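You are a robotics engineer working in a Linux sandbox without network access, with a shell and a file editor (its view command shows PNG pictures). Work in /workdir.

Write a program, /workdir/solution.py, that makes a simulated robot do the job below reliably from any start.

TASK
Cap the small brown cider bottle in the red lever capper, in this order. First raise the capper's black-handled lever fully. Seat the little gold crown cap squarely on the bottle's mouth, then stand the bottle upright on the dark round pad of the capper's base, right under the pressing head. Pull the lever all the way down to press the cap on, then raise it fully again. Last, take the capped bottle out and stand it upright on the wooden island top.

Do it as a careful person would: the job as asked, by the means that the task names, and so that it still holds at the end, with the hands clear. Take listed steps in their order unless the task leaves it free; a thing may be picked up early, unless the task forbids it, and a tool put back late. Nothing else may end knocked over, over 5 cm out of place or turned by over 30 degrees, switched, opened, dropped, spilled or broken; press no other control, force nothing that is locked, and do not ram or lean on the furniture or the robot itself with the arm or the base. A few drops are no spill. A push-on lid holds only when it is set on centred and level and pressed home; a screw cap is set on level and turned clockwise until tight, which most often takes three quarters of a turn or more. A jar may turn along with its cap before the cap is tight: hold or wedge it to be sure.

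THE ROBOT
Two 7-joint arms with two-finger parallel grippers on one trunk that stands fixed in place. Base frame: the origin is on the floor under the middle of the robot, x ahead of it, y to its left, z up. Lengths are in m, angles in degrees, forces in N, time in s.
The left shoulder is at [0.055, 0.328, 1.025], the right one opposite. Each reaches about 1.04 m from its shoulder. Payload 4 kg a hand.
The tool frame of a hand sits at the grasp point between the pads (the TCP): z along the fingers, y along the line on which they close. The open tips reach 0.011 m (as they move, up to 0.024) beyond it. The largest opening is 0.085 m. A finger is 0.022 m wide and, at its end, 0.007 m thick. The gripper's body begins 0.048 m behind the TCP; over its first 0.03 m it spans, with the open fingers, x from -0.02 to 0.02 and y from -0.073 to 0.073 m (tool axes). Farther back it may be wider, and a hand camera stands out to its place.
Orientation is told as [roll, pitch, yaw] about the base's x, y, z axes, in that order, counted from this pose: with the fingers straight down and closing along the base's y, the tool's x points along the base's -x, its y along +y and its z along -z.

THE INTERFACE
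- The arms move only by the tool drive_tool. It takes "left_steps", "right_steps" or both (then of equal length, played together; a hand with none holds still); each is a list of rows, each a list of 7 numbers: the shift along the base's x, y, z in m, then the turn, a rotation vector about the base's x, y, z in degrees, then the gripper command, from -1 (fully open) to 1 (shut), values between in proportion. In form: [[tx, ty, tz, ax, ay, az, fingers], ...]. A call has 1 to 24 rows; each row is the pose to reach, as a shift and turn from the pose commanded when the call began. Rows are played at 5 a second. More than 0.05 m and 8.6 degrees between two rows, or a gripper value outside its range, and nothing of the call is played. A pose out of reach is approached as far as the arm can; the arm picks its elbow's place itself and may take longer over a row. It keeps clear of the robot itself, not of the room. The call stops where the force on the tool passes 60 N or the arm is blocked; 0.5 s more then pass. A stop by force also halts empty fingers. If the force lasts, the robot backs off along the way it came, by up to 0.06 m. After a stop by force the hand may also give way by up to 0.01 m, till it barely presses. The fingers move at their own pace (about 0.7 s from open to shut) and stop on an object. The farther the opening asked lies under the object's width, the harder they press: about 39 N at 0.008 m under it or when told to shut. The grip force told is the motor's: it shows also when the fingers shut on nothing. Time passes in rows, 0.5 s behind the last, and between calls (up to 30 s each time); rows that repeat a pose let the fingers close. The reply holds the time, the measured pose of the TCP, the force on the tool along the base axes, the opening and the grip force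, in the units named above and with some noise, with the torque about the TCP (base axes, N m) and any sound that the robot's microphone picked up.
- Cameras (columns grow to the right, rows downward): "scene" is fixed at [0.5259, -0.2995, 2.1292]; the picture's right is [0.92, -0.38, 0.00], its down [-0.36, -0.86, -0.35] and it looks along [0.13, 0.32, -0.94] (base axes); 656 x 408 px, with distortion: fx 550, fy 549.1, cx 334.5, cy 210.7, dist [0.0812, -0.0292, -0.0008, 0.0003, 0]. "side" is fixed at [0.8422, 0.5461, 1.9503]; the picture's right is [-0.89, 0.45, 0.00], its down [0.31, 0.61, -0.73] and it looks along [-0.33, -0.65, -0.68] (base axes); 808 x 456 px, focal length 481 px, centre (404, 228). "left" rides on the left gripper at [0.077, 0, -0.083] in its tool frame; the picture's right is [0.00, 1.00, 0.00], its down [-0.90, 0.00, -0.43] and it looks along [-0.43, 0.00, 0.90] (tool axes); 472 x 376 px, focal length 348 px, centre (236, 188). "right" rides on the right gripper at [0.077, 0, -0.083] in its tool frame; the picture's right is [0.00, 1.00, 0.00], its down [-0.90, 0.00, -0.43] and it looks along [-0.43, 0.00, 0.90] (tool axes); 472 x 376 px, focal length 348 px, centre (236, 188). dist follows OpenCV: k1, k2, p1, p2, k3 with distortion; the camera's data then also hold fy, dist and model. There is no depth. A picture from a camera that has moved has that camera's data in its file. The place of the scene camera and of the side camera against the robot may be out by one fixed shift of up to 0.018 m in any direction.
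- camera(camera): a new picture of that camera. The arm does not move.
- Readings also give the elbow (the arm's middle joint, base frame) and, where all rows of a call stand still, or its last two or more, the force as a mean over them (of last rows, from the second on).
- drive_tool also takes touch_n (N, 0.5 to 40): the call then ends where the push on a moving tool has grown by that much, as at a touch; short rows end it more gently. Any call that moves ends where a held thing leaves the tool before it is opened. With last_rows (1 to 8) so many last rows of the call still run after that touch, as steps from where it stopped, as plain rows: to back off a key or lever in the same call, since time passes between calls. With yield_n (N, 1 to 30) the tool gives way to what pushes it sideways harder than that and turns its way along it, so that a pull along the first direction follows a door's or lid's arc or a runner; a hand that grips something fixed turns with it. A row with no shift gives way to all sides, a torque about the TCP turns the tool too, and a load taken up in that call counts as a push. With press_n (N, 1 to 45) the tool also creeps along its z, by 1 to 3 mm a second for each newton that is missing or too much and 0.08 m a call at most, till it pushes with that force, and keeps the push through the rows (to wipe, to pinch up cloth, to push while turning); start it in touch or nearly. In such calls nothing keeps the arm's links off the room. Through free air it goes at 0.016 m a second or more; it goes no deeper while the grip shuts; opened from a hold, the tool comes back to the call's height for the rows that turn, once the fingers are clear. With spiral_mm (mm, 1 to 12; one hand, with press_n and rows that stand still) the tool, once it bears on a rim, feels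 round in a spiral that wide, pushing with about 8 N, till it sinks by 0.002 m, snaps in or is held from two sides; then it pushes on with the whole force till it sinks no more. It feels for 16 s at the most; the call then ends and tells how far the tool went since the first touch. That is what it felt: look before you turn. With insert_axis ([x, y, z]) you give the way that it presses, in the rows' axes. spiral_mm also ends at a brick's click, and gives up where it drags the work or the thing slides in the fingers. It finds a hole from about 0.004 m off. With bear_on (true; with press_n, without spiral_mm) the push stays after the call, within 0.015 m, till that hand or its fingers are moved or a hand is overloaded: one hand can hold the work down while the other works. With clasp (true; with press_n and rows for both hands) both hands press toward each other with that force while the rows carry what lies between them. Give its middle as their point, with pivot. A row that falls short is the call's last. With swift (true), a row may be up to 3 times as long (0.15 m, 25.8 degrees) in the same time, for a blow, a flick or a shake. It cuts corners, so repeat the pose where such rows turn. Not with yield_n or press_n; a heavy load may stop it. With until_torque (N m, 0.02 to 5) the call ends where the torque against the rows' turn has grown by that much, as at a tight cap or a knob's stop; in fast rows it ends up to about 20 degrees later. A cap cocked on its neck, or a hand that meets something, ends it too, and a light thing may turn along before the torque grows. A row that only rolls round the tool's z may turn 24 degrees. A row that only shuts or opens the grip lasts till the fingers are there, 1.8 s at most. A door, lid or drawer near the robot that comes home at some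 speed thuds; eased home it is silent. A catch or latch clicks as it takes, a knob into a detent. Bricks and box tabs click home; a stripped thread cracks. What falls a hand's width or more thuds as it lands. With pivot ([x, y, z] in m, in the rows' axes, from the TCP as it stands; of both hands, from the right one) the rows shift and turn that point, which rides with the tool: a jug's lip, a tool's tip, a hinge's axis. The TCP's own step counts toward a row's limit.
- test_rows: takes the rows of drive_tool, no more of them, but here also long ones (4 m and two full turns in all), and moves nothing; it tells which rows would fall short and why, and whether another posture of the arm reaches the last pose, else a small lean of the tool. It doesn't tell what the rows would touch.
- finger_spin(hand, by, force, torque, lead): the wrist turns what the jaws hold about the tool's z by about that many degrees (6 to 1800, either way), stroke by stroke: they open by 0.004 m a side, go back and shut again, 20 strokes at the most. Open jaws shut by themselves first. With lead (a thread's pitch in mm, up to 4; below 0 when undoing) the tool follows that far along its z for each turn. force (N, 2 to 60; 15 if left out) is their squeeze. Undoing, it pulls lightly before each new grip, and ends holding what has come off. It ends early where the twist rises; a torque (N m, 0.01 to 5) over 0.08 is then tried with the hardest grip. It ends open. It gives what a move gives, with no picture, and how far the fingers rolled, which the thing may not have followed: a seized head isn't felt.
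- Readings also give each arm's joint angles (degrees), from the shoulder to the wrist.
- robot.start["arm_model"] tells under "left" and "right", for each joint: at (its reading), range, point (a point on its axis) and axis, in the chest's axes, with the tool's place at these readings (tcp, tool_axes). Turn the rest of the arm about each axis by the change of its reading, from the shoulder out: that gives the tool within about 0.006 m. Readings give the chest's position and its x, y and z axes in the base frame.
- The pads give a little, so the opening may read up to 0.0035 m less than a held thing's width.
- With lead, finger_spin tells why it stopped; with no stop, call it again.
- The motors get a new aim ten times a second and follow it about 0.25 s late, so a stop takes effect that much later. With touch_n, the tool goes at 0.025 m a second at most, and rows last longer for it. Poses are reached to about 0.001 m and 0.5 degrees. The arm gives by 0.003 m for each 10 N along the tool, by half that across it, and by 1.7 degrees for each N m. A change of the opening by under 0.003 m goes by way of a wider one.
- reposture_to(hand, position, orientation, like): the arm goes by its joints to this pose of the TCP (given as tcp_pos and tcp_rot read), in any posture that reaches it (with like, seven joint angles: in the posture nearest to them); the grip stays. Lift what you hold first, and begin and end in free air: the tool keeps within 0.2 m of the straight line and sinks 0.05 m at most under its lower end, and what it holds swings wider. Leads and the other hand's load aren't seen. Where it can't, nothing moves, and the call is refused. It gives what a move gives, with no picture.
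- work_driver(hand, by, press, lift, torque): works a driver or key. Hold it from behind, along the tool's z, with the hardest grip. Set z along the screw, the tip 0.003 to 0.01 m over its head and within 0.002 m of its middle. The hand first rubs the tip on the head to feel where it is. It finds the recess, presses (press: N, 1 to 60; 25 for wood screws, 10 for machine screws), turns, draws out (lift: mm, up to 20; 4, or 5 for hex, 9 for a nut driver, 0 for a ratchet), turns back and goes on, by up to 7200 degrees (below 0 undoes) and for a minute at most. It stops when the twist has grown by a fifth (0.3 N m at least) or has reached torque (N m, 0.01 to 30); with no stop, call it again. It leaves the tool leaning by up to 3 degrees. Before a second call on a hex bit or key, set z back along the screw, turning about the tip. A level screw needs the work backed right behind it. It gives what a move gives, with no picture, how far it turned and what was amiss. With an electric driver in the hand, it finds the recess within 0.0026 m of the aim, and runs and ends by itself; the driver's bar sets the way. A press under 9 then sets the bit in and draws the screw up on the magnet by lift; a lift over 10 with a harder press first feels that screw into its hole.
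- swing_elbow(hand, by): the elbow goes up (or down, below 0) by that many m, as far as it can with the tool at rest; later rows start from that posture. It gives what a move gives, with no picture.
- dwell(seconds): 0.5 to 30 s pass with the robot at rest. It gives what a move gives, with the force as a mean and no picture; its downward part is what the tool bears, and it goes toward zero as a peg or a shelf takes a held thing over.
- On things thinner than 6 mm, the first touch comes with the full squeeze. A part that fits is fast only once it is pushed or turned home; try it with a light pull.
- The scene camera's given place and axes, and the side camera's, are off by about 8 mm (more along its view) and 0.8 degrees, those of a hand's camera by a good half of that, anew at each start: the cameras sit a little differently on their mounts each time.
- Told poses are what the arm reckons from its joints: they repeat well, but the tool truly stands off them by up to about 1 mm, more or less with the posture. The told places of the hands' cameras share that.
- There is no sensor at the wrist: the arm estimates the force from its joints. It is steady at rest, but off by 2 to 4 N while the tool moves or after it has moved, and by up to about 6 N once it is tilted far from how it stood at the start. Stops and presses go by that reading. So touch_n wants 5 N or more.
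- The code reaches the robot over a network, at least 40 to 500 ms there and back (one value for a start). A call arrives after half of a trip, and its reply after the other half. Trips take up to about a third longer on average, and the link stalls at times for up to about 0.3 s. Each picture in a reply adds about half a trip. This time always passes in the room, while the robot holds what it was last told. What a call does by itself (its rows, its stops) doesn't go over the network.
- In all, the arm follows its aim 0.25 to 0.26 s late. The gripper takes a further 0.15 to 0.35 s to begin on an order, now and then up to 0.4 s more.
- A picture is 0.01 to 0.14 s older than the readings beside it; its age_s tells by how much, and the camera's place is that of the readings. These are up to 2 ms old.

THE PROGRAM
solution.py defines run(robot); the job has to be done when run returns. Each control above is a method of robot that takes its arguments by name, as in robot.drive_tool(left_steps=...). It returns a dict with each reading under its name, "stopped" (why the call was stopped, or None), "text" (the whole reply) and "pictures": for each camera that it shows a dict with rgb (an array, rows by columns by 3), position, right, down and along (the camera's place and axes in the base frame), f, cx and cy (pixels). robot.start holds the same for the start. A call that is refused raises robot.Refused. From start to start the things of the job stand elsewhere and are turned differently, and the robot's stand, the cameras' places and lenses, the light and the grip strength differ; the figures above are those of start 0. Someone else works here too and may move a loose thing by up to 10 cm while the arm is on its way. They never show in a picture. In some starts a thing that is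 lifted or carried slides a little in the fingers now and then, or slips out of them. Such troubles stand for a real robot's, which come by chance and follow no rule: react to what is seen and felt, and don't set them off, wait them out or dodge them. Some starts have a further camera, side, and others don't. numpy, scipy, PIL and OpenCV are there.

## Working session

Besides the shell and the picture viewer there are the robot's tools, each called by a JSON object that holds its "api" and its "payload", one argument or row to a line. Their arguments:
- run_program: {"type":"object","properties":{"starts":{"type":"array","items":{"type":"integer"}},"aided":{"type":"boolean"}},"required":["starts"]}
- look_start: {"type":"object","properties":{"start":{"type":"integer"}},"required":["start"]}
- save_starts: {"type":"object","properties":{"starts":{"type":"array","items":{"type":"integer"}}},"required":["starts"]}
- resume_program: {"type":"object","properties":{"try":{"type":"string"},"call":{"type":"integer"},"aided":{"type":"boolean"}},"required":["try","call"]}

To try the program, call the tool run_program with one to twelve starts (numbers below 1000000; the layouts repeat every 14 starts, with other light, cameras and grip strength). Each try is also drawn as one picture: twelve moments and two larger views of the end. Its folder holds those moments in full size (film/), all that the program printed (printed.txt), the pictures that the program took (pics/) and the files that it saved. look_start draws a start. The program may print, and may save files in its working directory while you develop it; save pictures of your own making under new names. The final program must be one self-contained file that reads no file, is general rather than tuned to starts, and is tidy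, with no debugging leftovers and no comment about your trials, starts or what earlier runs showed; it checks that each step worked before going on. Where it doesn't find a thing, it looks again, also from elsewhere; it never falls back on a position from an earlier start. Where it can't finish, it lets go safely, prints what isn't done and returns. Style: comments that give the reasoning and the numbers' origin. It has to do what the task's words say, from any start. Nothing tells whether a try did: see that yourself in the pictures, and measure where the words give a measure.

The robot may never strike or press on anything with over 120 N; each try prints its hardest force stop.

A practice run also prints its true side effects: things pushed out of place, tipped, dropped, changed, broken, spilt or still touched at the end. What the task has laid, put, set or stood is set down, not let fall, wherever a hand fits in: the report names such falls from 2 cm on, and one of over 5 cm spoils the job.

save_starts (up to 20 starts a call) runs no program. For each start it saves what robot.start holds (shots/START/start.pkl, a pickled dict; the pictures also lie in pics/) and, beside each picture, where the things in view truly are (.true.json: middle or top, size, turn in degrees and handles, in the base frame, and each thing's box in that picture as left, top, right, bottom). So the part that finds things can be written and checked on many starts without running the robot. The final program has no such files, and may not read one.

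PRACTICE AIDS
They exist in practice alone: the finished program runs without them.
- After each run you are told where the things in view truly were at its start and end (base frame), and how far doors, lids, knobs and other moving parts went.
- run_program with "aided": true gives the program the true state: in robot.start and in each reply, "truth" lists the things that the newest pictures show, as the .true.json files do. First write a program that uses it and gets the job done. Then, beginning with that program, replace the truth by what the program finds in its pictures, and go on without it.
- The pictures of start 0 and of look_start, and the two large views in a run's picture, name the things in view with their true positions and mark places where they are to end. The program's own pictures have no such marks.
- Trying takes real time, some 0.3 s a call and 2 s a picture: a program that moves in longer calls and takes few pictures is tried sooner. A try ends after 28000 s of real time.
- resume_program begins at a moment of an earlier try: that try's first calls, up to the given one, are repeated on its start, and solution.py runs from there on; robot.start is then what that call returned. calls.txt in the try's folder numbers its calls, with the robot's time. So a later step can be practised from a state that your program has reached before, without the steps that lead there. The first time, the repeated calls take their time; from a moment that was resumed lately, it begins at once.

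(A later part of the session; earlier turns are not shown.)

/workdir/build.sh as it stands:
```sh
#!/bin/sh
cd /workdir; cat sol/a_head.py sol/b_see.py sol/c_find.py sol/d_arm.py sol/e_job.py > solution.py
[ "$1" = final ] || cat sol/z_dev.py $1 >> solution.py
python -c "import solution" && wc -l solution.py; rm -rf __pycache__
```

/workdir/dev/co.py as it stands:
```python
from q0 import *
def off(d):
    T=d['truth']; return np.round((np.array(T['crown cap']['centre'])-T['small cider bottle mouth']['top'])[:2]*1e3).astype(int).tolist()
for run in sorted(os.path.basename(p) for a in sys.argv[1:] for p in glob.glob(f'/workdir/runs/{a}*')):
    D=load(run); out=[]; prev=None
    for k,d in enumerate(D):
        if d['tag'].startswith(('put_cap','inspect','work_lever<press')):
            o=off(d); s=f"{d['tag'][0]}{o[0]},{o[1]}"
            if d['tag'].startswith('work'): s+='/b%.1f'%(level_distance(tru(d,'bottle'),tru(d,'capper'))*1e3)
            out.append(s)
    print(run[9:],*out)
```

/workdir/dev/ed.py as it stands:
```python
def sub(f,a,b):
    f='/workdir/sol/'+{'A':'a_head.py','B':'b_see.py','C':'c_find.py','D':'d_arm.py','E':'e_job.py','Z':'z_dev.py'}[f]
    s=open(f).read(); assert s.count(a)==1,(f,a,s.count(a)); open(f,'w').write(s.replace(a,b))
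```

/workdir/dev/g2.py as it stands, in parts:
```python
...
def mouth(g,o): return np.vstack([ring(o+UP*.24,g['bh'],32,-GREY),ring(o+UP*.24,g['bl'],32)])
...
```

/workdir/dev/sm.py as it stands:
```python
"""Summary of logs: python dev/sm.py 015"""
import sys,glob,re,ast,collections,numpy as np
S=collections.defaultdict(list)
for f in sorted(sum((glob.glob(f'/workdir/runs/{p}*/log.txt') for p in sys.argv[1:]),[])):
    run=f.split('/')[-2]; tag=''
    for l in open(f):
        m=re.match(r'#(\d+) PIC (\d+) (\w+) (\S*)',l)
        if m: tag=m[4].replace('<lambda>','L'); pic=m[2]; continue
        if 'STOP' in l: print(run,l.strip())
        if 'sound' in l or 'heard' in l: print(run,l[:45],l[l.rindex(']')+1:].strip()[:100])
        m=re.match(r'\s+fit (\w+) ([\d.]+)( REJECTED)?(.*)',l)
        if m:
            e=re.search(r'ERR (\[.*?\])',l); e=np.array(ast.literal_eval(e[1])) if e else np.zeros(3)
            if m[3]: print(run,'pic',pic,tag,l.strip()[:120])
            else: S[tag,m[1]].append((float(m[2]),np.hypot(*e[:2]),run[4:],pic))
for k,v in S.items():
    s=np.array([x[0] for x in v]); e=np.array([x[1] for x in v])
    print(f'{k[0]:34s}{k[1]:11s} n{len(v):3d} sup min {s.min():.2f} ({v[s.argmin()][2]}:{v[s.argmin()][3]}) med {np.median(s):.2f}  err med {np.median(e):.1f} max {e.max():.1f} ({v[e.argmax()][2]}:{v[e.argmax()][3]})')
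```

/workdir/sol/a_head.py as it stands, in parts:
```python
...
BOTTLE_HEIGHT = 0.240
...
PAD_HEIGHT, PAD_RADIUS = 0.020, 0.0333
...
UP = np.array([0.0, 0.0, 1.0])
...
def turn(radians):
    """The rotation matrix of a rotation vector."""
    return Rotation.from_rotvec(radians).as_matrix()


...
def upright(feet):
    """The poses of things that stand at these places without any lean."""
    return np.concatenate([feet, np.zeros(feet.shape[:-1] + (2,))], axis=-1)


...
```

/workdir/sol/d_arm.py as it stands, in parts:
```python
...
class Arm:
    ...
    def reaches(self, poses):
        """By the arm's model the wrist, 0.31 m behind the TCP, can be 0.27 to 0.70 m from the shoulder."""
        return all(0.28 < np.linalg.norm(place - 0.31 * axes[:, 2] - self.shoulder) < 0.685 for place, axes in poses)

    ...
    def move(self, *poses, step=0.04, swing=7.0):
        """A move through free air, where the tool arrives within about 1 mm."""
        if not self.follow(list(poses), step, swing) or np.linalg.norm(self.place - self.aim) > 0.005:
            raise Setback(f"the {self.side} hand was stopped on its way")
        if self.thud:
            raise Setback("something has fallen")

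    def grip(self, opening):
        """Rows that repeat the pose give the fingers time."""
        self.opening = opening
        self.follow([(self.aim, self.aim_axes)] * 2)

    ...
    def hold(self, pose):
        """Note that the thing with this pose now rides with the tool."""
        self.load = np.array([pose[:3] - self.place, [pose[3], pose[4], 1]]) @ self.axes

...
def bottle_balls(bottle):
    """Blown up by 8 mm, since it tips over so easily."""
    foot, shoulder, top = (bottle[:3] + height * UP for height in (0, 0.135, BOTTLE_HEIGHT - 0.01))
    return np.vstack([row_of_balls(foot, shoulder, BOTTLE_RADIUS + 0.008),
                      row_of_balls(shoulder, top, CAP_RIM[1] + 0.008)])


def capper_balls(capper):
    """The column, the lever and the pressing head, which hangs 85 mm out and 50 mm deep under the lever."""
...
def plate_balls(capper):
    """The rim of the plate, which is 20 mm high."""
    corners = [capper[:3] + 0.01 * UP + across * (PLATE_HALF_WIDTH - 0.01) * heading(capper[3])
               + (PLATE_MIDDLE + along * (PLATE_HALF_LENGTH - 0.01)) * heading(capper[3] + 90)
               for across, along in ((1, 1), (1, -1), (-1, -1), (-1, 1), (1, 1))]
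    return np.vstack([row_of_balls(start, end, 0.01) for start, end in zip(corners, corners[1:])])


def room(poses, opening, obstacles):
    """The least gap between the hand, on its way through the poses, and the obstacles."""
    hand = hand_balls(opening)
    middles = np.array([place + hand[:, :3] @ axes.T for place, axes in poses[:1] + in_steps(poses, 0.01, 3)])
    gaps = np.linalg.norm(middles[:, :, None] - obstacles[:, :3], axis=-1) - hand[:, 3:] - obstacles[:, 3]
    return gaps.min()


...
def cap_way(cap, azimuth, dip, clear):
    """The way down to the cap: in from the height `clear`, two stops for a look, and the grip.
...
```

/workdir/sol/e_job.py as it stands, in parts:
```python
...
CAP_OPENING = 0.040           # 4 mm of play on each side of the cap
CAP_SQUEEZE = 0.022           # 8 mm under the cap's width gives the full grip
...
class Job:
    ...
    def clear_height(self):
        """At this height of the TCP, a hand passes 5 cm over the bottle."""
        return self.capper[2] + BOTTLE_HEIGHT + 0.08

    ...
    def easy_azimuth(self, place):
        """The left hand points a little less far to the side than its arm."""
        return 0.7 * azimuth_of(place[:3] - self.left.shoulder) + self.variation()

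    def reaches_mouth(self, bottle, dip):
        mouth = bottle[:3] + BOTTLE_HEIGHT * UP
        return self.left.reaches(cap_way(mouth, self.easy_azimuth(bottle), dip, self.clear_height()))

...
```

```bash
cd /workdir; cat sol/b_see.py
```

```text
# ---------------------------------------------------------------- outlines
# An outline function takes a stack of parameter vectors and the place of the
# eye.  It returns a list of edges (points, shade), which run anticlockwise
# round the thing as the eye sees it.  The bottle and the cap have the
# parameters x, y, z of the foot and the lean toward x and y in radians; the
# capper has x, y, z of the table under its pad, its yaw and the lever's angle.

def straight(start, end, count, shade):
    shares = (np.arange(count)[:, None] + 0.5) / count
    return start[..., None, :] + shares * (end - start)[..., None, :], shade


class RoundThing:
    """The edges that a body of revolution shows to an eye."""

    def __init__(self, foot, axis, eye):
        self.foot, self.axis = foot[..., None, :], unit(axis)[..., None, :]
        self.eye_height = np.sum((eye - self.foot) * self.axis, axis=-1, keepdims=True)
        outward = eye - self.foot - self.eye_height * self.axis
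        self.eye_distance = np.linalg.norm(outward, axis=-1, keepdims=True) + 1e-9
        self.front = outward / self.eye_distance
        self.side = np.cross(self.axis, self.front)

    @classmethod
    def standing(cls, pose, eye):
        lean = np.concatenate([pose[..., 3:5], np.ones_like(pose[..., :1])], axis=-1)
        return cls(pose[..., :3], lean, eye)

    def points(self, height, radius, angle):
        return self.foot + height * self.axis + radius * (np.cos(angle) * self.front + np.sin(angle) * self.side)

    def limb(self, low, high):
        """The angle from the front, in radians, at which the cone between two circles turns out of sight."""
        taper = (high[1] - low[1]) / (high[0] - low[0])
        return np.arccos(np.clip((low[1] + taper * (self.eye_height - low[0])) / self.eye_distance, -1, 1))

    def circle(self, height, radius, count, shade, half_angle=np.pi):
        return self.points(height, radius, half_angle * (2 * np.arange(count)[:, None] + 1 - count) / count), shade

    def flanks(self, low, high, count, shade):
        angle = self.limb(low, high)
        rising = np.linspace(low, high, count + 2)[1:-1]
        return [(self.points(rising[:, :1], rising[:, 1:], angle), shade),
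                (self.points(rising[::-1, :1], rising[::-1, 1:], -angle), shade)]


def finger_outline(mount, eye):
    """The fully open fingers in tool axes, as seen by a camera that sits off by a shift and a rotation vector.

    Each finger has a light strip on the side toward the camera, and a dark pad.
    Their corners were measured from pictures, with the stated opening as the scale.
    """
    edges = []
    for side in (-1, 1):
        for start, end, count, shade in (
                ((11.0, 44.0, -25.4), (11.0, 44.0, 6.8), 16, -side * LIGHT),  # the strip's inner edge (mm)
                ((11.0, 49.1, -25.4), (11.0, 49.1, 6.8), 14, ANY),            # its outer edge
                ((11.0, 43.5, 7.83), (11.0, 48.1, 7.83), 8, ANY),             # its tip
                ((11.0, 45.0, -26.4), (11.0, 48.1, -26.4), 8, ANY),           # its rear end
                ((7.0, 42.5, 10.9), (-6.0, 42.5, 10.9), 8, ANY),              # the pad's front
                ((-10.94, 42.6, -24.4), (-10.94, 42.6, 0.8), 10, ANY)):       # the pad's far edge
            scale = np.array([1, side, 1]) / 1000
            edges.append(straight(start * scale, end * scale, count, shade))
    # Moving the camera looks the same as moving the fingers the other way.
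    rotation = turn(mount[..., 3:])
    return [((points - eye - mount[..., None, :3]) @ rotation + eye, shade) for points, shade in edges]


def front_edge_outline(edge, eye):
    """The island's front edge, from a point on it and its yaw: light wood behind, dark drawers before it."""
    along = 0.35 * heading(edge[..., 3] + 90)
    return [straight(edge[..., :3] + along, edge[..., :3] - along, 40, LIGHT)]


def pad_outline(capper, eye):
    return [RoundThing(capper[..., :3], UP, eye).circle(PAD_HEIGHT, PAD_RADIUS, 24, -RED)]


def pad_rim_outline(capper, eye):
    """The near half of the pad's rim, which shows round the foot of a bottle on it."""
    return [RoundThing(capper[..., :3], UP, eye).circle(PAD_HEIGHT, PAD_RADIUS, 24, -RED, 1.7)]


def plate_outline(capper, eye):
    middle = capper[..., :3] + PLATE_MIDDLE * heading(capper[..., 3] + 90)
    edges = pad_outline(capper, eye)
    sizes = (PLATE_HALF_WIDTH, PLATE_HALF_LENGTH)
    for quarter in range(4):
        outward = heading(capper[..., 3] + 90 * quarter)
        out, half = sizes[quarter % 2], sizes[1 - quarter % 2] - 0.008  # less the rounded corners
        # A far side ends at its bevelled top edge, 16 mm up.  A near side turns
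        # from red to brown at 12 mm, where it begins to mirror the table.
        near = np.sum((eye - middle) * outward, axis=-1, keepdims=True) > out
        side = middle + out * outward + np.where(near, 0.012, 0.016) * UP
        along = half * np.cross(UP, outward)
        edges.append(straight(side - along, side + along, 8 if quarter % 2 else 18, RED))
    return edges


def lever_frame(capper, angle):
    """The pivot, the way of the lever at that angle, and the way of its upper side."""
    along = heading(capper[..., 3] + 90)
    angle = np.radians(angle)[..., None]
    pivot = capper[..., :3] + PIVOT_ALONG * along + PIVOT_HEIGHT * UP
    return pivot, np.cos(angle) * along + np.sin(angle) * UP, np.cos(angle) * UP - np.sin(angle) * along


def lever_outline(capper, eye):
    pivot, outward, upper = lever_frame(capper, capper[..., 4])
    edges = []
    for ends, radius, shade in ((ROD, ROD_RADIUS, RED), (HANDLE, HANDLE_RADIUS, -LIGHT)):
        root, tip = (pivot + distance * outward + offset * upper for distance, offset in ends)
        length = ends[1][0] - ends[0][0]
        part = RoundThing(root, tip - root, eye)
        edges += part.flanks((0, radius), (length, radius), 14, shade)
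    # The handle's two ends tell how far along it the eye is.
    return edges + [part.circle(height, radius, 6, ANY, 0.7) for height in (0, length)]


def bottle_outline(pose, eye):
    bottle = RoundThing.standing(pose, eye)
    sections = zip(BOTTLE_PROFILE, BOTTLE_PROFILE[1:], (10, 12, 6))
    return [edge for low, high, count in sections for edge in bottle.flanks(low, high, count, -LIGHT)]


def mouth_outline(pose, eye):
    bottle = RoundThing.standing(pose, eye)
    return [bottle.circle(BOTTLE_HEIGHT, BORE_RADIUS, 32, -LIGHT), bottle.circle(BOTTLE_HEIGHT, LIP_RADIUS, 24, ANY)]


def cap_outline(pose, eye):
    cap = RoundThing.standing(pose, eye)
    return [cap.circle(*CAP_RIM, 24, ANY, cap.limb(CAP_RIM, CAP_TOP)), cap.circle(*CAP_TOP, 24, ANY)]


def confined(outline, pose, ways):
    """The outline of a thing that can leave `pose` only in certain ways.  Its parameters say how far in each."""
    return lambda amounts, eye: outline(pose + amounts @ ways, eye)


# ---------------------------------------------------------------- pictures

def sample(image, pixels):
    """The image's values at any array of pixel places (cv2.remap wants them as a block)."""
    flat = pixels.astype(np.float32).reshape(-1, 2)
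    block = np.resize(flat, (-(-len(flat) // 1024), 1024, 2))
    values = cv2.remap(image, block, None, cv2.INTER_LINEAR, borderMode=cv2.BORDER_REPLICATE)
    return values.reshape(block.size // 2, -1)[:len(flat)].reshape(pixels.shape[:-1] + image.shape[2:])


class View:
    """A picture with the place and axes (right, down, along) of its camera.  `free` marks the pixels that count."""

    def __init__(self, picture, place, axes):
        self.rgb = picture["rgb"].astype(np.float32)
        self.focal = picture["f"]
        self.centre = np.array([picture["cx"], picture["cy"]]) - 0.5  # a pixel's middle has a whole number here
        self.place, self.axes = place, axes
        self.free = np.pad(np.ones(np.subtract(self.rgb.shape[:2], 4), np.float32), 2)

    def pixels(self, points):
        local = (points - self.place) @ self.axes
        return self.centre + self.focal * local[..., :2] / np.maximum(local[..., 2:], 1e-3)

    def pixel_size(self, outline, pose):
        """The width that a pixel covers at the outline's nearest point."""
        points = np.vstack([points for points, _ in outline(pose, self.place)])
        return np.linalg.norm(points - self.place, axis=-1).min() / self.focal

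    def spots(self, height, step):
        """The points of a level plane that lie under a grid of pixels, as far as an arm could reach."""
        rows, columns = np.nonzero(self.free[::step, ::step])
        slopes = (step * np.column_stack([columns, rows]) - self.centre) / self.focal
        rays = np.column_stack([slopes, np.ones(len(rows))]) @ self.axes.T
        rays = rays[rays[:, 2] < -0.05]
        points = self.place + rays * (height - self.place[2]) / rays[:, 2:]
        return points[(points[:, 0] > 0.35) & (points[:, 0] < 1.05) & (np.abs(points[:, 1]) < 0.8)]

    def hide(self, corners):
        """Leave out the part of the picture that a convex body covers."""
        cv2.fillConvexPoly(self.free, cv2.convexHull(self.pixels(corners).astype(np.int32)), 0)

    def hide_round(self, pose, circles):
        """The same for a round thing, given by some of its circles, with a margin of 2 mm."""
        thing = RoundThing.standing(pose, self.place)
        self.hide(np.vstack([thing.circle(height, radius + 0.002, 24, ANY)[0] for height, radius in circles]))

    def hide_bottle(self, pose):
        self.hide_round(pose, [(0, BOTTLE_RADIUS), BOTTLE_PROFILE[1], (BOTTLE_HEIGHT + CAP_TOP[0], CAP_RIM[1])])

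    def hide_balls(self, middles, radii):
        sizes = self.focal * radii / np.linalg.norm(middles - self.place, axis=-1)
        for pixel, size in zip(self.pixels(middles).astype(int), sizes.astype(int)):
            cv2.circle(self.free, pixel.tolist(), int(size), 0, -1)

    def colours(self, points):
        """Red, green and blue at these points, each as an array."""
        return np.moveaxis(sample(self.rgb, self.pixels(points)), -1, 0)

    def shows(self, points):
        return sample(self.free, self.pixels(points)) > 0.99

    def trace(self, outline, candidates):
        """The outline's points as pixels, their inward normals, their shades, and which of them are in sight."""
        edges = outline(candidates, self.place)
        lines = [self.pixels(points) for points, _ in edges]
        pixels = np.concatenate(lines, axis=-2)
        tangents = unit(np.concatenate([np.gradient(line, axis=-2) for line in lines], axis=-2))
        shades = np.concatenate([np.tile(shade, (points.shape[-2], 1)) for points, shade in edges])
        return pixels, tangents[..., ::-1] * [1, -1], shades, sample(self.free, pixels) > 0.99

    def merits(self, outline, candidates, blur):
        """For each candidate, the share of its outline that runs along edges of the right shade.

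        The logarithm of the brightness makes this independent of the light; the
        15 grey levels added keep the grain in dark parts from counting.  Slopes
        along the outline count against it, so that clutter earns nothing.
        """
        smooth = cv2.GaussianBlur(np.log(self.rgb + 15), (0, 0), blur)
        slopes = [cv2.Sobel(smooth, -1, *order) * (blur / 8) for order in ((1, 0), (0, 1))]
        merits = []
        for part in np.array_split(candidates, 1 + len(candidates) // 2000):
            pixels, normals, shades, shown = self.trace(outline, part)
            du, dv = (sample(slope, pixels) for slope in slopes)
            across = shaded(du * normals[..., :1] + dv * normals[..., 1:], shades)
            along = shaded(du * normals[..., 1:] - dv * normals[..., :1], shades)
            # A step of a tenth in brightness gives a slope of about 0.04.
            merits.append(np.mean(np.tanh((across - np.abs(along)) / 0.04) * shown, axis=1))
        return np.concatenate(merits)

    def nearest_edges(self, pixels, normals, shades, reach):
        """How many pixels along each normal the best edge within reach lies, and whether there is one."""
        steps = np.arange(-reach - 3, reach + 3.01, 0.5)
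        lines = pixels + steps[:, None, None] * normals
        profiles = sum(sample(self.rgb, lines + side * normals[:, ::-1] * [-1, 1]) for side in (-1, 0, 1)) / 3
        strength = shaded(2 * gaussian_filter1d(profiles, 1.6, axis=0, order=1), shades)
        before, here, after, steps = strength[:-2], strength[1:-1], strength[2:], steps[1:-1, None]
        # 2.5 grey levels a pixel is well over the cameras' grain.
        peaks = (here >= before) & (here > after) & (here > 2.5) & (np.abs(steps) <= reach)
        best = np.argmax(peaks * here * np.exp(-0.5 * (steps / reach) ** 2), axis=0), np.arange(len(pixels))
        curve = np.minimum(before[best] - 2 * here[best] + after[best], -1e-6)
        return steps[best[0], 0] + 0.25 * np.clip((before[best] - after[best]) / curve, -1, 1), peaks[best]


def shaded(slopes, shades):
    """Colour slopes as one number each: weighted by the shade, or their size for ANY."""
    return np.where(shades.any(axis=1), np.sum(slopes * shades, axis=-1), np.sqrt(np.mean(slopes ** 2, axis=-1)))


def best_places(view, outline, candidates, blur, count=1, apart=0.03):
    """The best candidates, at most `count` and with their places that far apart."""
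    merits = view.merits(outline, candidates, blur)
    chosen = []
    while len(chosen) < count and len(candidates):
        chosen.append(candidates[merits.argmax()])
        others = level_distance(candidates, chosen[-1]) > apart
        candidates, merits = candidates[others], merits[others]
    return chosen


def fit(view, outline, guess, spreads, reach, slack):
    """Pull an outline onto the edges within `reach` pixels (robust least squares).

    `spreads` say how far each parameter may be from the guess; 0 fixes it.
    Returns the parameters and their support: the share of the outline in sight
    that lies on an edge, to a pixel or to the `slack` (m) that its shape may be
    off by.  Less than 40 % in sight lowers the support.
    """
    guess, spreads = np.array(guess, float), np.array(spreads, float)
    nudges = 1e-3 * np.vstack([np.zeros(len(guess)), np.diag(spreads)])
    change = np.zeros(len(guess))  # counted in spreads
    for reach in np.geomspace(reach, 1.5, 8):
        pixels, normals, shades, shown = view.trace(outline, guess + change * spreads + nudges)
        offsets, found = view.nearest_edges(pixels[0], normals[0], shades, reach)
        rates = np.sum((pixels[1:] - pixels[0]) * normals[0], axis=-1) / 1e-3
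        # Edges are good to 0.3 pixels; as the reach shrinks, far ones count less and less.
        weighted = rates * (found & shown[0]) / (0.3 ** 2 * (1 + (offsets / (0.15 * reach ** 2)) ** 2))
        change += np.linalg.solve(np.eye(len(guess)) + weighted @ rates.T, weighted @ offsets - change)
    result = guess + change * spreads
    tolerance = max(1, slack / view.pixel_size(outline, result))
    pixels, normals, shades, shown = view.trace(outline, result)
    offsets, found = view.nearest_edges(pixels, normals, shades, tolerance + 0.5)
    on_edge = found & shown & (np.abs(offsets) < tolerance)
    return result, on_edge.sum() / max(shown.sum(), 0.4 * len(shown))
```

```bash
cd /workdir; cat sol/c_find.py; cat dev/q27.py dev/q26.py
```

```text
# ---------------------------------------------------------------- finding things
# Each finder returns what it measured, or None.  A coarse search gives guesses,
# and a fit sharpens them.  A thing in plain sight gets a support of 0.7 to 1 and
# a chance likeness about 0.4; the least that is accepted lies between the two.
# "find" searches widely, "check" only near where the thing should be.

def best_fit(view, outline, guesses, spreads, reach=5, least=0.6, slack=0.0):
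    fits = [fit(view, outline, guess, spreads, reach, slack) for guess in guesses]
    result, support = max(fits, key=lambda pair: pair[1], default=(None, 0))
    return result if support >= least else None


def nearby(view, outline, expected, span):
    """The best guess, in steps of two pixels, for a thing within `span` of where it is expected."""
    step = 2 * view.pixel_size(outline, expected)
    return best_places(view, outline, grid(expected, [span, span, 0, 0, 0], step), 1.5)


def find_mount(view):
    """How the camera truly sits on the hand, from a view (in tool axes) of the open fingers."""
    mount = np.zeros(6)
    # The told place is off by about 5 mm each way; more than three times that is searched.
    for span, step, blur in ((0.018, 0.0015, 3), (0.002, 0.0005, 1.5)):
        mount, = best_places(view, finger_outline, grid(mount, [span] * 3 + [0] * 3, step), blur)
    return best_fit(view, finger_outline, [mount], [0.006] * 6, least=0.75)


def find_capper(view, table=None):
    """First the dark pad on red, then the plate round it.  The plate's known size gives the table's height."""
    heights = np.arange(0.74, 0.99, 0.04) if table is None else [table]  # any kitchen worktop
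    pads = np.vstack([view.spots(height + PAD_HEIGHT, 3) for height in heights]) - PAD_HEIGHT * UP
    guesses = []
    for pad in best_places(view, pad_outline, upright(pads), 2.5, count=3, apart=0.1):
        ray = pad[:3] + PAD_HEIGHT * UP - view.place
        rises = np.arange(-0.06, 0.061, 0.01) if table is None else [0.0]
        plates = [[*(pad[:3] + rise * ray / ray[2]), yaw, 0] for rise in rises for yaw in range(-180, 180, 2)]
        guesses += best_places(view, plate_outline, np.array(plates), 3)
    return best_fit(view, plate_outline, guesses, [0.01, 0.01, 0.02 if table is None else 0, 3, 0])


def check_capper(view, capper):
    guesses = nearby(view, plate_outline, capper, 0.009)
    return best_fit(view, plate_outline, guesses, [0.003, 0.003, 0, 0.5, 0], least=0.7)


def check_pad_rim(view, capper):
    guesses = nearby(view, pad_rim_outline, capper, 0.015)
    return best_fit(view, pad_rim_outline, guesses, [0.003, 0.003, 0, 0, 0], slack=0.0006)


def find_lever(view, capper):
    """The capper with its lever's angle.  The lever also shows a small shift of the capper along its length.

    Its underside mirrors the table, so from afar only three of its four flanks are sharp.
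    """
    level = np.r_[capper[:4], 0]
    ways = np.array([np.r_[heading(capper[3] + 90), 0, 0], [0, 0, 0, 0, 1]])
    outline = confined(lever_outline, level, ways)
    angles = np.arange(LEVER_LOWEST - 3, LEVER_HIGHEST + 3, 0.25)
    guesses = best_places(view, outline, np.column_stack([np.zeros(len(angles)), angles]), 1.5)
    found = best_fit(view, outline, guesses, [0.002, 2], reach=8, least=0.45, slack=0.002)
    return None if found is None else level + found @ ways


def find_front_edge(view, table):
    """Anywhere from 0.3 to 0.8 m ahead of the robot, and up to 20 degrees askew."""
    edges = grid(np.array([0.55, view.place[1] / 2, table, 0]), [0.25, 0, 0, 20], [0.004, 1, 1, 1])
    guesses = best_places(view, front_edge_outline, edges, 3)
    return best_fit(view, front_edge_outline, guesses, [0.01, 0, 0, 2], least=0.5)


def find_bottle(view, capper):
    feet = grounded(capper, view.spots(capper[2] + BOTTLE_HEIGHT / 2, 3))
    guesses = best_places(view, bottle_outline, upright(feet), 2.5, count=4)
    return best_fit(view, bottle_outline, guesses, [0.01, 0.01, 0, 0, 0])


def check_bottle(view, bottle):
    """Glass mirrors the room near its rim, so the search lands some pixels inside; the long reach mends that.

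    The height is fitted too, since the table's is only known to 5 mm.  The pale
    label can cost a third of the support, while one flank alone gives a half.
    """
    guesses = [bottle] + nearby(view, bottle_outline, bottle, 0.012)
    return best_fit(view, bottle_outline, guesses, [0.005, 0.005, 0.0015, 0, 0], reach=10, least=0.55, slack=0.0006)


def find_tilt(view, bottle, forward):
    """How a held bottle has tipped forward about its grip, as a change of its pose; flat pads allow no other tilt.

    Its place is fitted too, but from afar that is unsure by 15 mm.
    """
    ways = np.vstack([np.r_[-BOTTLE_GRIP * forward, forward[:2]], np.eye(5)[:3]])
    outline = confined(bottle_outline, bottle, ways)
    candidates = grid(np.zeros(4), [0.25, 0.009, 0.009, 0.012], [0.025, 0.003, 0.003, 0.004])
    guesses = [np.zeros(4)] + best_places(view, outline, candidates, 1.5)
    found = best_fit(view, outline, guesses, [0.1, 0.004, 0.004, 0.004], reach=4, least=0.62)
    return None if found is None else found[0] * ways[0]


def find_slide(view, bottle, forward):
    """How a held bottle has slid along itself, as a change of its pose.

    The hand's own camera sees that by the width of the tapered shoulder: mostly
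    to 2 mm, but mirrored light on the rim can make it seem up to 15 mm more.
    """
    sideways = np.cross(UP, forward)
    ways = np.array([np.r_[bottle[3:], 1, 0, 0], np.r_[sideways, 0, 0], np.r_[-BOTTLE_GRIP * sideways, sideways[:2]]])
    guesses = [[rise, 0, 0] for rise in sorted(np.arange(-0.04, 0.02, 0.008), key=abs)]
    outline = confined(bottle_outline, bottle, ways)
    found = best_fit(view, outline, guesses, [0.01, 0.001, 0.01], reach=10, least=0.45, slack=0.0006)
    return None if found is None else found[0] * ways[0]


def check_mouth(view, bottle):
    guesses = nearby(view, mouth_outline, bottle, 0.015)
    return best_fit(view, mouth_outline, guesses, [0.003, 0.003, 0.002, 0, 0], reach=3)


def cap_coloured(view, poses):
    """Whether the top of a cap at each pose is gold, or white where it mirrors a lamp: not red, blue or black."""
    red, green, blue = view.colours(RoundThing.standing(poses, view.place).circle(CAP_TOP[0], 0.007, 8, ANY)[0])
    return np.all((green > 0.65 * red) & (red > 0.9 * blue) & (red > 0.3 * np.median(view.rgb[..., 0])), axis=-1)


def find_cap(view, capper, wanted, least):
    """A cap on the table or the plate, at one of the places that `wanted` picks."""
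    poses = upright(grounded(capper, view.spots(capper[2], 2)))
    guesses = best_places(view, cap_outline, poses[wanted(poses) & cap_coloured(view, poses)], 0.7, count=3)
    return best_fit(view, cap_outline, guesses, [0.003, 0.003, 0, 0, 0], reach=2, least=least)


def check_cap(view, cap, span=0.012, play=0.001):
    """`span` is how unsure its place is, and `play` its height."""
    guesses = nearby(view, cap_outline, cap, span)
    found = best_fit(view, cap_outline, guesses, [0.003, 0.003, play, 0.1, 0.1], reach=3)
    return found if found is not None and cap_coloured(view, found) else None


def check_held_cap(view, cap):
    """It can slide and roll in the fingers.

    From above, a lean of 10 degrees shifts its top by only 1 mm against its rim, and
    a level outline half fits that too.  So the fit also starts from such a lean each way.
    """
    guess, = nearby(view, cap_outline, cap, 0.008)
    leans = np.radians(10) * np.eye(5)[3:]
    guesses = [guess, *(guess + leans), *(guess - leans)]
    return best_fit(view, cap_outline, guesses, [0.003, 0.003, 0.002, 0.1, 0.1], least=0.55)


def is_bare(view, spot):
    """Whether the table has no edge within 5 cm of a spot.  Grain and glare make steps of under a fifth per cm."""
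    points = grid(spot, [0.05, 0.05, 0], 0.01).reshape(11, 11, 3)
    shades = np.log(view.colours(points) + 15)
    return view.shows(points).all() and all(np.abs(np.diff(shades, axis=axis)).max() < 0.3 for axis in (1, 2))


from q0 import *
R=[]
for run in sorted(os.path.basename(p) for a in sys.argv[1:] for p in glob.glob(f'/workdir/runs/{a}*')):
    try: D=load(run)
    except Exception: continue
    for k,d in enumerate(D):
        if d['tag'].startswith('watch_cap') and 'crown cap' in d['truth'] and 0.026<d['width']<0.034:
            T=d['truth']['crown cap']; rel=(T['yaw']-azimuth_of(d['axes'][:,2]))%360
            p=(np.array(T['centre'])-d['place'])@d['axes']*1e3
            if 'take' in d['tag']: R.append((rel,d['width']*1e3,run[9:],0)); w=d['width']
            elif abs(d['width']-w)>2e-4 and d['width']<0.04: R.append((rel,d['width']*1e3,run[9:],1)); w=d['width']
pickle.dump(R,open('/tmp/w.pkl','wb'))
A=np.array([r[:2] for r in R])
for n in range(5,22):
    X=np.column_stack([np.ones(len(A)),np.cos(np.radians(n*A[:,0])),np.sin(np.radians(n*A[:,0]))]); c=np.linalg.lstsq(X,A[:,1],rcond=None)[0]
    print(n,round(np.std(A[:,1]-X@c),2),end='; ')
print()
print(' '.join(f"{r[0]%180:.0f}:{r[1]:.1f}{'*' if r[3] else ''}" for r in sorted(R,key=lambda r:r[0]%180)))
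"""true pose of the held cap in the tool, in all runs"""
from q0 import *
n=0
for run in sorted(os.path.basename(p) for a in sys.argv[1:] for p in glob.glob(f'/workdir/runs/{a}*')):
    try: D=load(run)
    except Exception: continue
    out=[]; ref=None; big=False
    for k,d in enumerate(D):
        if d['tag'].startswith('watch_cap'):
            T=d['truth']['crown cap']; p=(np.array(T['centre'])-d['place'])@d['axes']*1e3
            if 'take' in d['tag']: ref=p; n+=1; out.append(f"| {p.round(0)} t{T['tilt']} w{d['width']*1e3:.1f}")
            elif ref is not None:
                e=p-ref; big|=np.linalg.norm(e)>1.6 or T['tilt']>2; out.append(f"{e.round(0)} t{T['tilt']} w{d['width']*1e3:.1f}")
    if big: print(run,*out)
print(n)
```

```bash
cd /workdir/dev; python q21.py 029 2>&1 | tail -20; python co.py 029 2>&1 | tail; python sm.py 029 2>&1 | tail -40
```

```text
pad untilted n 6 measured mean -0.20 sd 0.07 min -0.3 max -0.1
table untilted n 6 measured mean -0.09 sd 0.22 min -0.5 max 0.1
218 p0,0 i0,0 i0,0 w0,0/b0.0 w0,0/b0.0 i0,0 i0,-1
331 p0,0 i0,0 i1,0 w1,0/b1.4 w1,0/b1.4 i1,0 i0,0
339
343 p0,1 i0,1 i0,2 w0,2/b1.0 w0,2/b1.0 i0,2 i-1,1
029_start218 pic 13 take_cap<seat_cap fit cap 0.07 REJECTED [560.1, -40.7, 859.0] [4.7, -0.8] ERR [-55.9, 72.3, -1.0]
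029_start339 #50 t89 l forget_lost_cap<watch_cap        [0 heard=thud, thud, thud
029_start339 pic 18 finder<seek_cap fit cap 0.42 REJECTED [712.3, -162.4, 860.4] [0.0, 0.0] ERR [602.3, -1470.4, 860.4]
029_start339 pic 19 finder<seek_cap fit cap 0.44 REJECTED [837.3, 576.7, 860.4] [0.0, 0.0] ERR [727.3, -731.3, 860.4]
029_start339 pic 20 finder<seek_cap fit cap 0.40 REJECTED [714.7, -167.1, 860.4] [0.0, 0.0] ERR [604.7, -1475.1, 860.4]
029_start339 pic 21 finder<seek_cap fit cap 0.54 REJECTED [930.9, 335.9, 860.4] [0.0, 0.0] ERR [820.9, -972.1, 860.4]
029_start339 pic 22 finder<seek_cap fit cap 0.33 REJECTED [711.6, -164.5, 860.4] [0.0, 0.0] ERR [601.6, -1472.5, 860.4]
029_start339 pic 23 finder<seek_cap fit cap 0.40 REJECTED [839.0, 583.2, 860.4] [0.0, 0.0] ERR [729.0, -724.8, 860.4]
029_start339 pic 24 finder<seek_cap fit cap 0.40 REJECTED [716.5, -167.2, 860.4] [0.0, 0.0] ERR [606.5, -1475.2, 860.4]
029_start339 pic 25 finder<seek_cap fit cap 0.40 REJECTED [909.9, 272.3, 860.4] [0.0, 0.0] ERR [799.9, -1035.7, 860.4]
survey                            finger      n  8 sup min 0.94 (start218:0) med 0.95  err med 0.0 max 0.0 (start218:0)
locate_capper<survey              plate       n  6 sup min 0.96 (start331:2) med 0.97  err med 0.9 max 1.9 (start343:2)
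L<survey                          front_edge  n  4 sup min 0.94 (start339:3) med 1.00  err med 0.0 max 0.0 (start218:3)
L<survey                          bottle      n  6 sup min 0.84 (start331:4) med 0.96  err med 2.2 max 5.1 (start331:4)
L<raise_lever                     lever       n  4 sup min 0.60 (start331:5) med 0.73  err med 1.0 max 3.0 (start331:5)
locate_capper<watch_capper        plate       n 10 sup min 0.79 (start343:29) med 0.90  err med 2.1 max 3.0 (start218:6)
work_lever<raise_lever            lever       n  8 sup min 0.89 (start218:7) med 0.93  err med 0.4 max 1.4 (start331:9)
turn_lever<work_lever             lever       n  7 sup min 0.90 (start218:8) med 1.00  err med 0.4 max 1.5 (start331:36)
finder<seek_cap                   cap         n  5 sup min 0.83 (start218:16) med 1.00  err med 0.8 max 2.5 (start343:10)
take_cap<seat_cap                 cap         n 14 sup min 0.77 (start331:13) med 1.00  err med 0.6 max 1.2 (start343:11)
watch_cap<take_cap                cap         n  4 sup min 0.80 (start343:14) med 0.93  err med 0.4 max 0.6 (start343:14)
watch_cap<put_cap                 cap         n 10 sup min 0.87 (start343:15) med 0.92  err med 0.5 max 1.0 (start343:17)
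watch_cap<put_cap                 mouth       n  7 sup min 0.96 (start218:22) med 1.00  err med 0.6 max 1.0 (start343:15)
put_cap<seat_cap                  cap         n  3 sup min 0.71 (start343:18) med 0.85  err med 0.3 max 0.5 (start218:24)
inspect_bottle<carry_bottle       bottle      n 12 sup min 0.89 (start218:25) med 0.97  err med 2.8 max 5.0 (start343:52)
inspect_bottle<carry_bottle       cap         n 12 sup min 0.83 (start343:52) med 0.92  err med 1.2 max 5.5 (start343:33)
look_at_bottle<carry_bottle       bottle      n 12 sup min 0.84 (start218:47) med 0.94  err med 1.1 max 2.9 (start343:20)
take_bottle<carry_bottle          bottle      n  6 sup min 0.78 (start331:22) med 0.94  err med 0.3 max 0.9 (start343:42)
bring_bottle<put_bottle           bottle      n 35 sup min 0.80 (start218:51) med 0.92  err med 0.8 max 4.2 (start218:54)
straighten_bottle<put_bottle      bottle      n 12 sup min 0.95 (start218:50) med 0.98  err med 0.3 max 0.6 (start331:24)
look_at_bottle<put_bottle         bottle      n  6 sup min 0.75 (start218:38) med 0.94  err med 0.6 max 1.1 (start343:51)
look_at_bottle<put_bottle         pad_rim     n  3 sup min 0.88 (start218:38) med 0.88  err med 0.6 max 1.3 (start331:32)
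work_lever<press                  lever       n  6 sup min 0.86 (start331:35) med 0.94  err med 0.7 max 1.7 (start331:37)
look_at_bottle<carry_bottle       pad_rim     n  6 sup min 0.83 (start343:41) med 0.90  err med 0.5 max 1.3 (start331:41)
```

```bash
cd /workdir/dev; python q26.py 017 018 021 023 024 028 029 2>&1 | cut -c1-260 | tail -40; python q27.py 017 018 021 023 024 028 029 2>&1 | tail -3
```

```text
017_start212 | [-9.  0. 21.] t0 w30.3 [-1. -0.  0.] t2 w29.6 [-2. -0. -0.] t2 w29.6 [-1. -0. -0.] t2 w29.6
017_start214 | [-7. -1. 20.] t0 w30.4 [-1.  0. -0.] t0 w30.4 [-1.  0.  0.] t0 w30.4 [-2.  1.  1.] t0 w30.4
017_start217 | [-9.  0. 22.] t0 w30.4 [-2. -0. -0.] t2 w29.7 [-2. -0. -0.] t2 w29.7 [-2.  1.  1.] t2 w29.7
018_start225 | [-9.  1. 21.] t1 w30.0 [-0.  1.  1.] t1 w30.0 [-0.  0. -0.] t1 w30.0 [-0.  0. -0.] t1 w30.0
018_start228 | [-10.   0.  22.] t0 w30.3 [ 1. -0. -1.] t0 w30.3 [ 0.  0. -1.] t0 w30.3 [-2. -0. -0.] t3 w29.6
021_start236 | [-9.  0. 22.] t0 w29.6 [-2.  0.  4.] t1 w29.6 [-2. -1.  3.] t1 w29.6 [-2. -0.  3.] t1 w29.6
021_start237 | [-8.  2. 21.] t0 w29.6 [ 0. -0. -1.] t1 w29.6 [-0. -1. -1.] t0 w29.6 [-1. -2.  0.] t0 w29.6
021_start239 | [-9. -1. 21.] t0 w30.0 [-1.  0.  1.] t0 w30.0 [-1.  1.  1.] t0 w30.0 [-1.  1.  1.] t0 w30.0
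021_start246 | [-11.  -2.  22.] t0 w30.0 [-0.  1.  1.] t0 w30.0 [0. 2. 1.] t0 w30.0 [0. 1. 2.] t0 w30.0
023_start310 | [-9. -0. 22.] t0 w30.8 [-1.  0.  1.] t11 w29.9 [-1. -0.  1.] t11 w29.9 [-1.  0.  0.] t11 w29.9
028_start335 | [-8. -0. 21.] t0 w30.0 [-2.  0.  2.] t0 w29.6 [-2.  0.  1.] t0 w29.6 [-2.  0.  1.] t0 w29.6
029_start339 | [-9.  0. 21.] t0 w30.7 [-0. -0.  1.] t12 w30.4
60
5 0.44; 6 0.45; 7 0.46; 8 0.43; 9 0.43; 10 0.18; 11 0.44; 12 0.44; 13 0.43; 14 0.44; 15 0.45; 16 0.45; 17 0.38; 18 0.42; 19 0.44; 20 0.43; 21 0.44; 
27:30.4 28:30.4* 33:29.7* 37:29.5* 40:29.5* 41:30.0 41:30.0 41:29.9 41:29.9 46:30.8 49:30.7 49:30.7 49:30.7 49:30.8 50:30.8 58:30.7 62:30.9 62:30.3* 73:29.6 73:29.6* 73:29.6 75:29.9 78:30.4* 86:30.8 87:30.8 87:31.0 87:30.7 91:30.8 91:30.8 107:29.6* 110:29.6 110:29.6 110:29.6 111:29.6* 114:30.4 115:30.4 115:30.3 115:30.3 115:30.4 117:30.4 126:30.8 126:30.8* 126:30.8 126:30.8 126:30.8 130:30.8 132:30.8 137:30.4 137:30.4 137:30.4 138:30.4 138:30.0* 140:29.9 140:30.0 140:30.0 140:30.0 141:30.0 141:30.0 141:29.6 141:29.6 142:29.6 142:29.5 143:29.7 143:29.6 144:29.6* 146:29.9* 168:30.7* 171:30.4 171:30.5 171:30.5 174:29.9 174:30.1 174:30.0 175:30.1* 175:30.0
```

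```bash
cd /workdir; cp -r sol sol_v5; cd dev; cat > /tmp/e.py <<'EOF'
from ed import sub
sub('E', '''    def plan_cap_grip(self, cap, bottle):
        """The azimuth and dip that leave room and are nearest to the arm's easiest, or None.

        A slanted hand keeps the cap in its camera's sight, and the wrist low enough to reach the mouth.
        """
        obstacles = [capper_balls(self.capper)]
        if cap[2] < self.capper[2] + PAD_HEIGHT / 2:
            obstacles.append(plate_balls(self.capper))
        if cap[2] < self.capper[2] + BOTTLE_HEIGHT / 2:
            obstacles.append(bottle_balls(bottle))
        options = [(aside, dip) for aside in range(-75, 76, 15) for dip in (55, 45, 65)]
        for aside, dip in sorted(options, key=lambda option: abs(option[0]) + 2 * abs(option[1] - 55)):
            azimuth = self.easy_azimuth(cap) + aside
            way = cap_way(cap, azimuth, dip, self.clear_height())
            if (self.left.reaches(way) and self.reaches_mouth(bottle, dip)
                    and room(way, CAP_OPENING, np.vstack(obstacles)) > 0):
                return azimuth, dip
        return None
''', '''    def is_on_bottle(self, cap):
        return cap[2] > self.capper[2] + BOTTLE_HEIGHT / 2

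    def gets_at_cap(self, cap, azimuth, dip, bottle):
        obstacles = [capper_balls(self.capper)]
        if cap[2] < self.capper[2] + PAD_HEIGHT / 2:
            obstacles.append(plate_balls(self.capper))
        if not self.is_on_bottle(cap):
            obstacles.append(bottle_balls(bottle))
        way = cap_way(cap, azimuth, dip, self.clear_height())
        return self.left.reaches(way) and room(way, CAP_OPENING, np.vstack(obstacles)) > 0

    def plan_cap_grip(self, cap, bottle):
        """The azimuth and dip that leave room and are nearest to the arm's easiest, or None.

        A slanted hand keeps the cap in its camera's sight, and the wrist low enough to reach the mouth.
        """
        options = [(aside, dip) for aside in range(-75, 76, 15) for dip in (55, 45, 65)]
        for aside, dip in sorted(options, key=lambda option: abs(option[0]) + 2 * abs(option[1] - 55)):
            azimuth = self.easy_azimuth(cap) + aside
            if self.reaches_mouth(bottle, dip) and self.gets_at_cap(cap, azimuth, dip, bottle):
                return azimuth, dip
        return None
''')
sub('E', '''        on_bottle = cap[2] > self.capper[2] + BOTTLE_HEIGHT / 2
        way = cap_way''', '''        way = cap_way''')
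sub('E', '''            if on_bottle:
                arm.move((grip + 0.002''', '''            if self.is_on_bottle(cap):
                arm.move((grip + 0.002''')
sub('E', '''            arm.grip(CAP_SQUEEZE)
            arm.hold(upright(seen[:3]))
            self.cap_dip = plan[1]
            if not on_bottle:
                self.cap_home = seen, plan[0]
            arm.move((arm.aim + 0.02 * UP, axes), step=0.01)
''', '''            arm.grip(CAP_SQUEEZE)
            self.cap_dip = plan[1]
            if not self.is_on_bottle(cap):
                self.cap_home = seen, plan[0]
                self.find_flats(seen, *plan)
            arm.hold(upright(seen[:3]))
            arm.move((arm.aim + 0.02 * UP, arm.aim_axes), step=0.01)
''')
sub('E', '''    def set_cap_down(self, height, opening):''', '''    def find_flats(self, cap, azimuth, dip):
        """Turn the hand round the lying cap and grip it anew, till the pads lie on two of its flats.

        Its skirt has a corner every 36 degrees.  The fingers read 30.8 mm across
        two corners, where it rolls over easily, and at most 30.1 mm within 5 degrees of a flat.
        """
        arm = self.left
        place, axes = arm.aim, arm.aim_axes
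        for aside in (9, -9, 18, -18):
            if arm.width > 0.0302 and self.gets_at_cap(cap, azimuth + aside, dip, self.bottle):
                rotation = turn(np.radians(aside) * UP)
                arm.grip(CAP_OPENING)
                arm.move((cap[:3] + rotation @ (place - cap[:3]), rotation @ axes), swing=4.5)
                arm.grip(CAP_SQUEEZE)

    def set_cap_down(self, height, opening):''')
EOF
PYTHONPATH=. python /tmp/e.py; cd ..; ./build.sh; awk 'length>120' sol/[a-e]_*.py
```

```text
1542 solution.py
```

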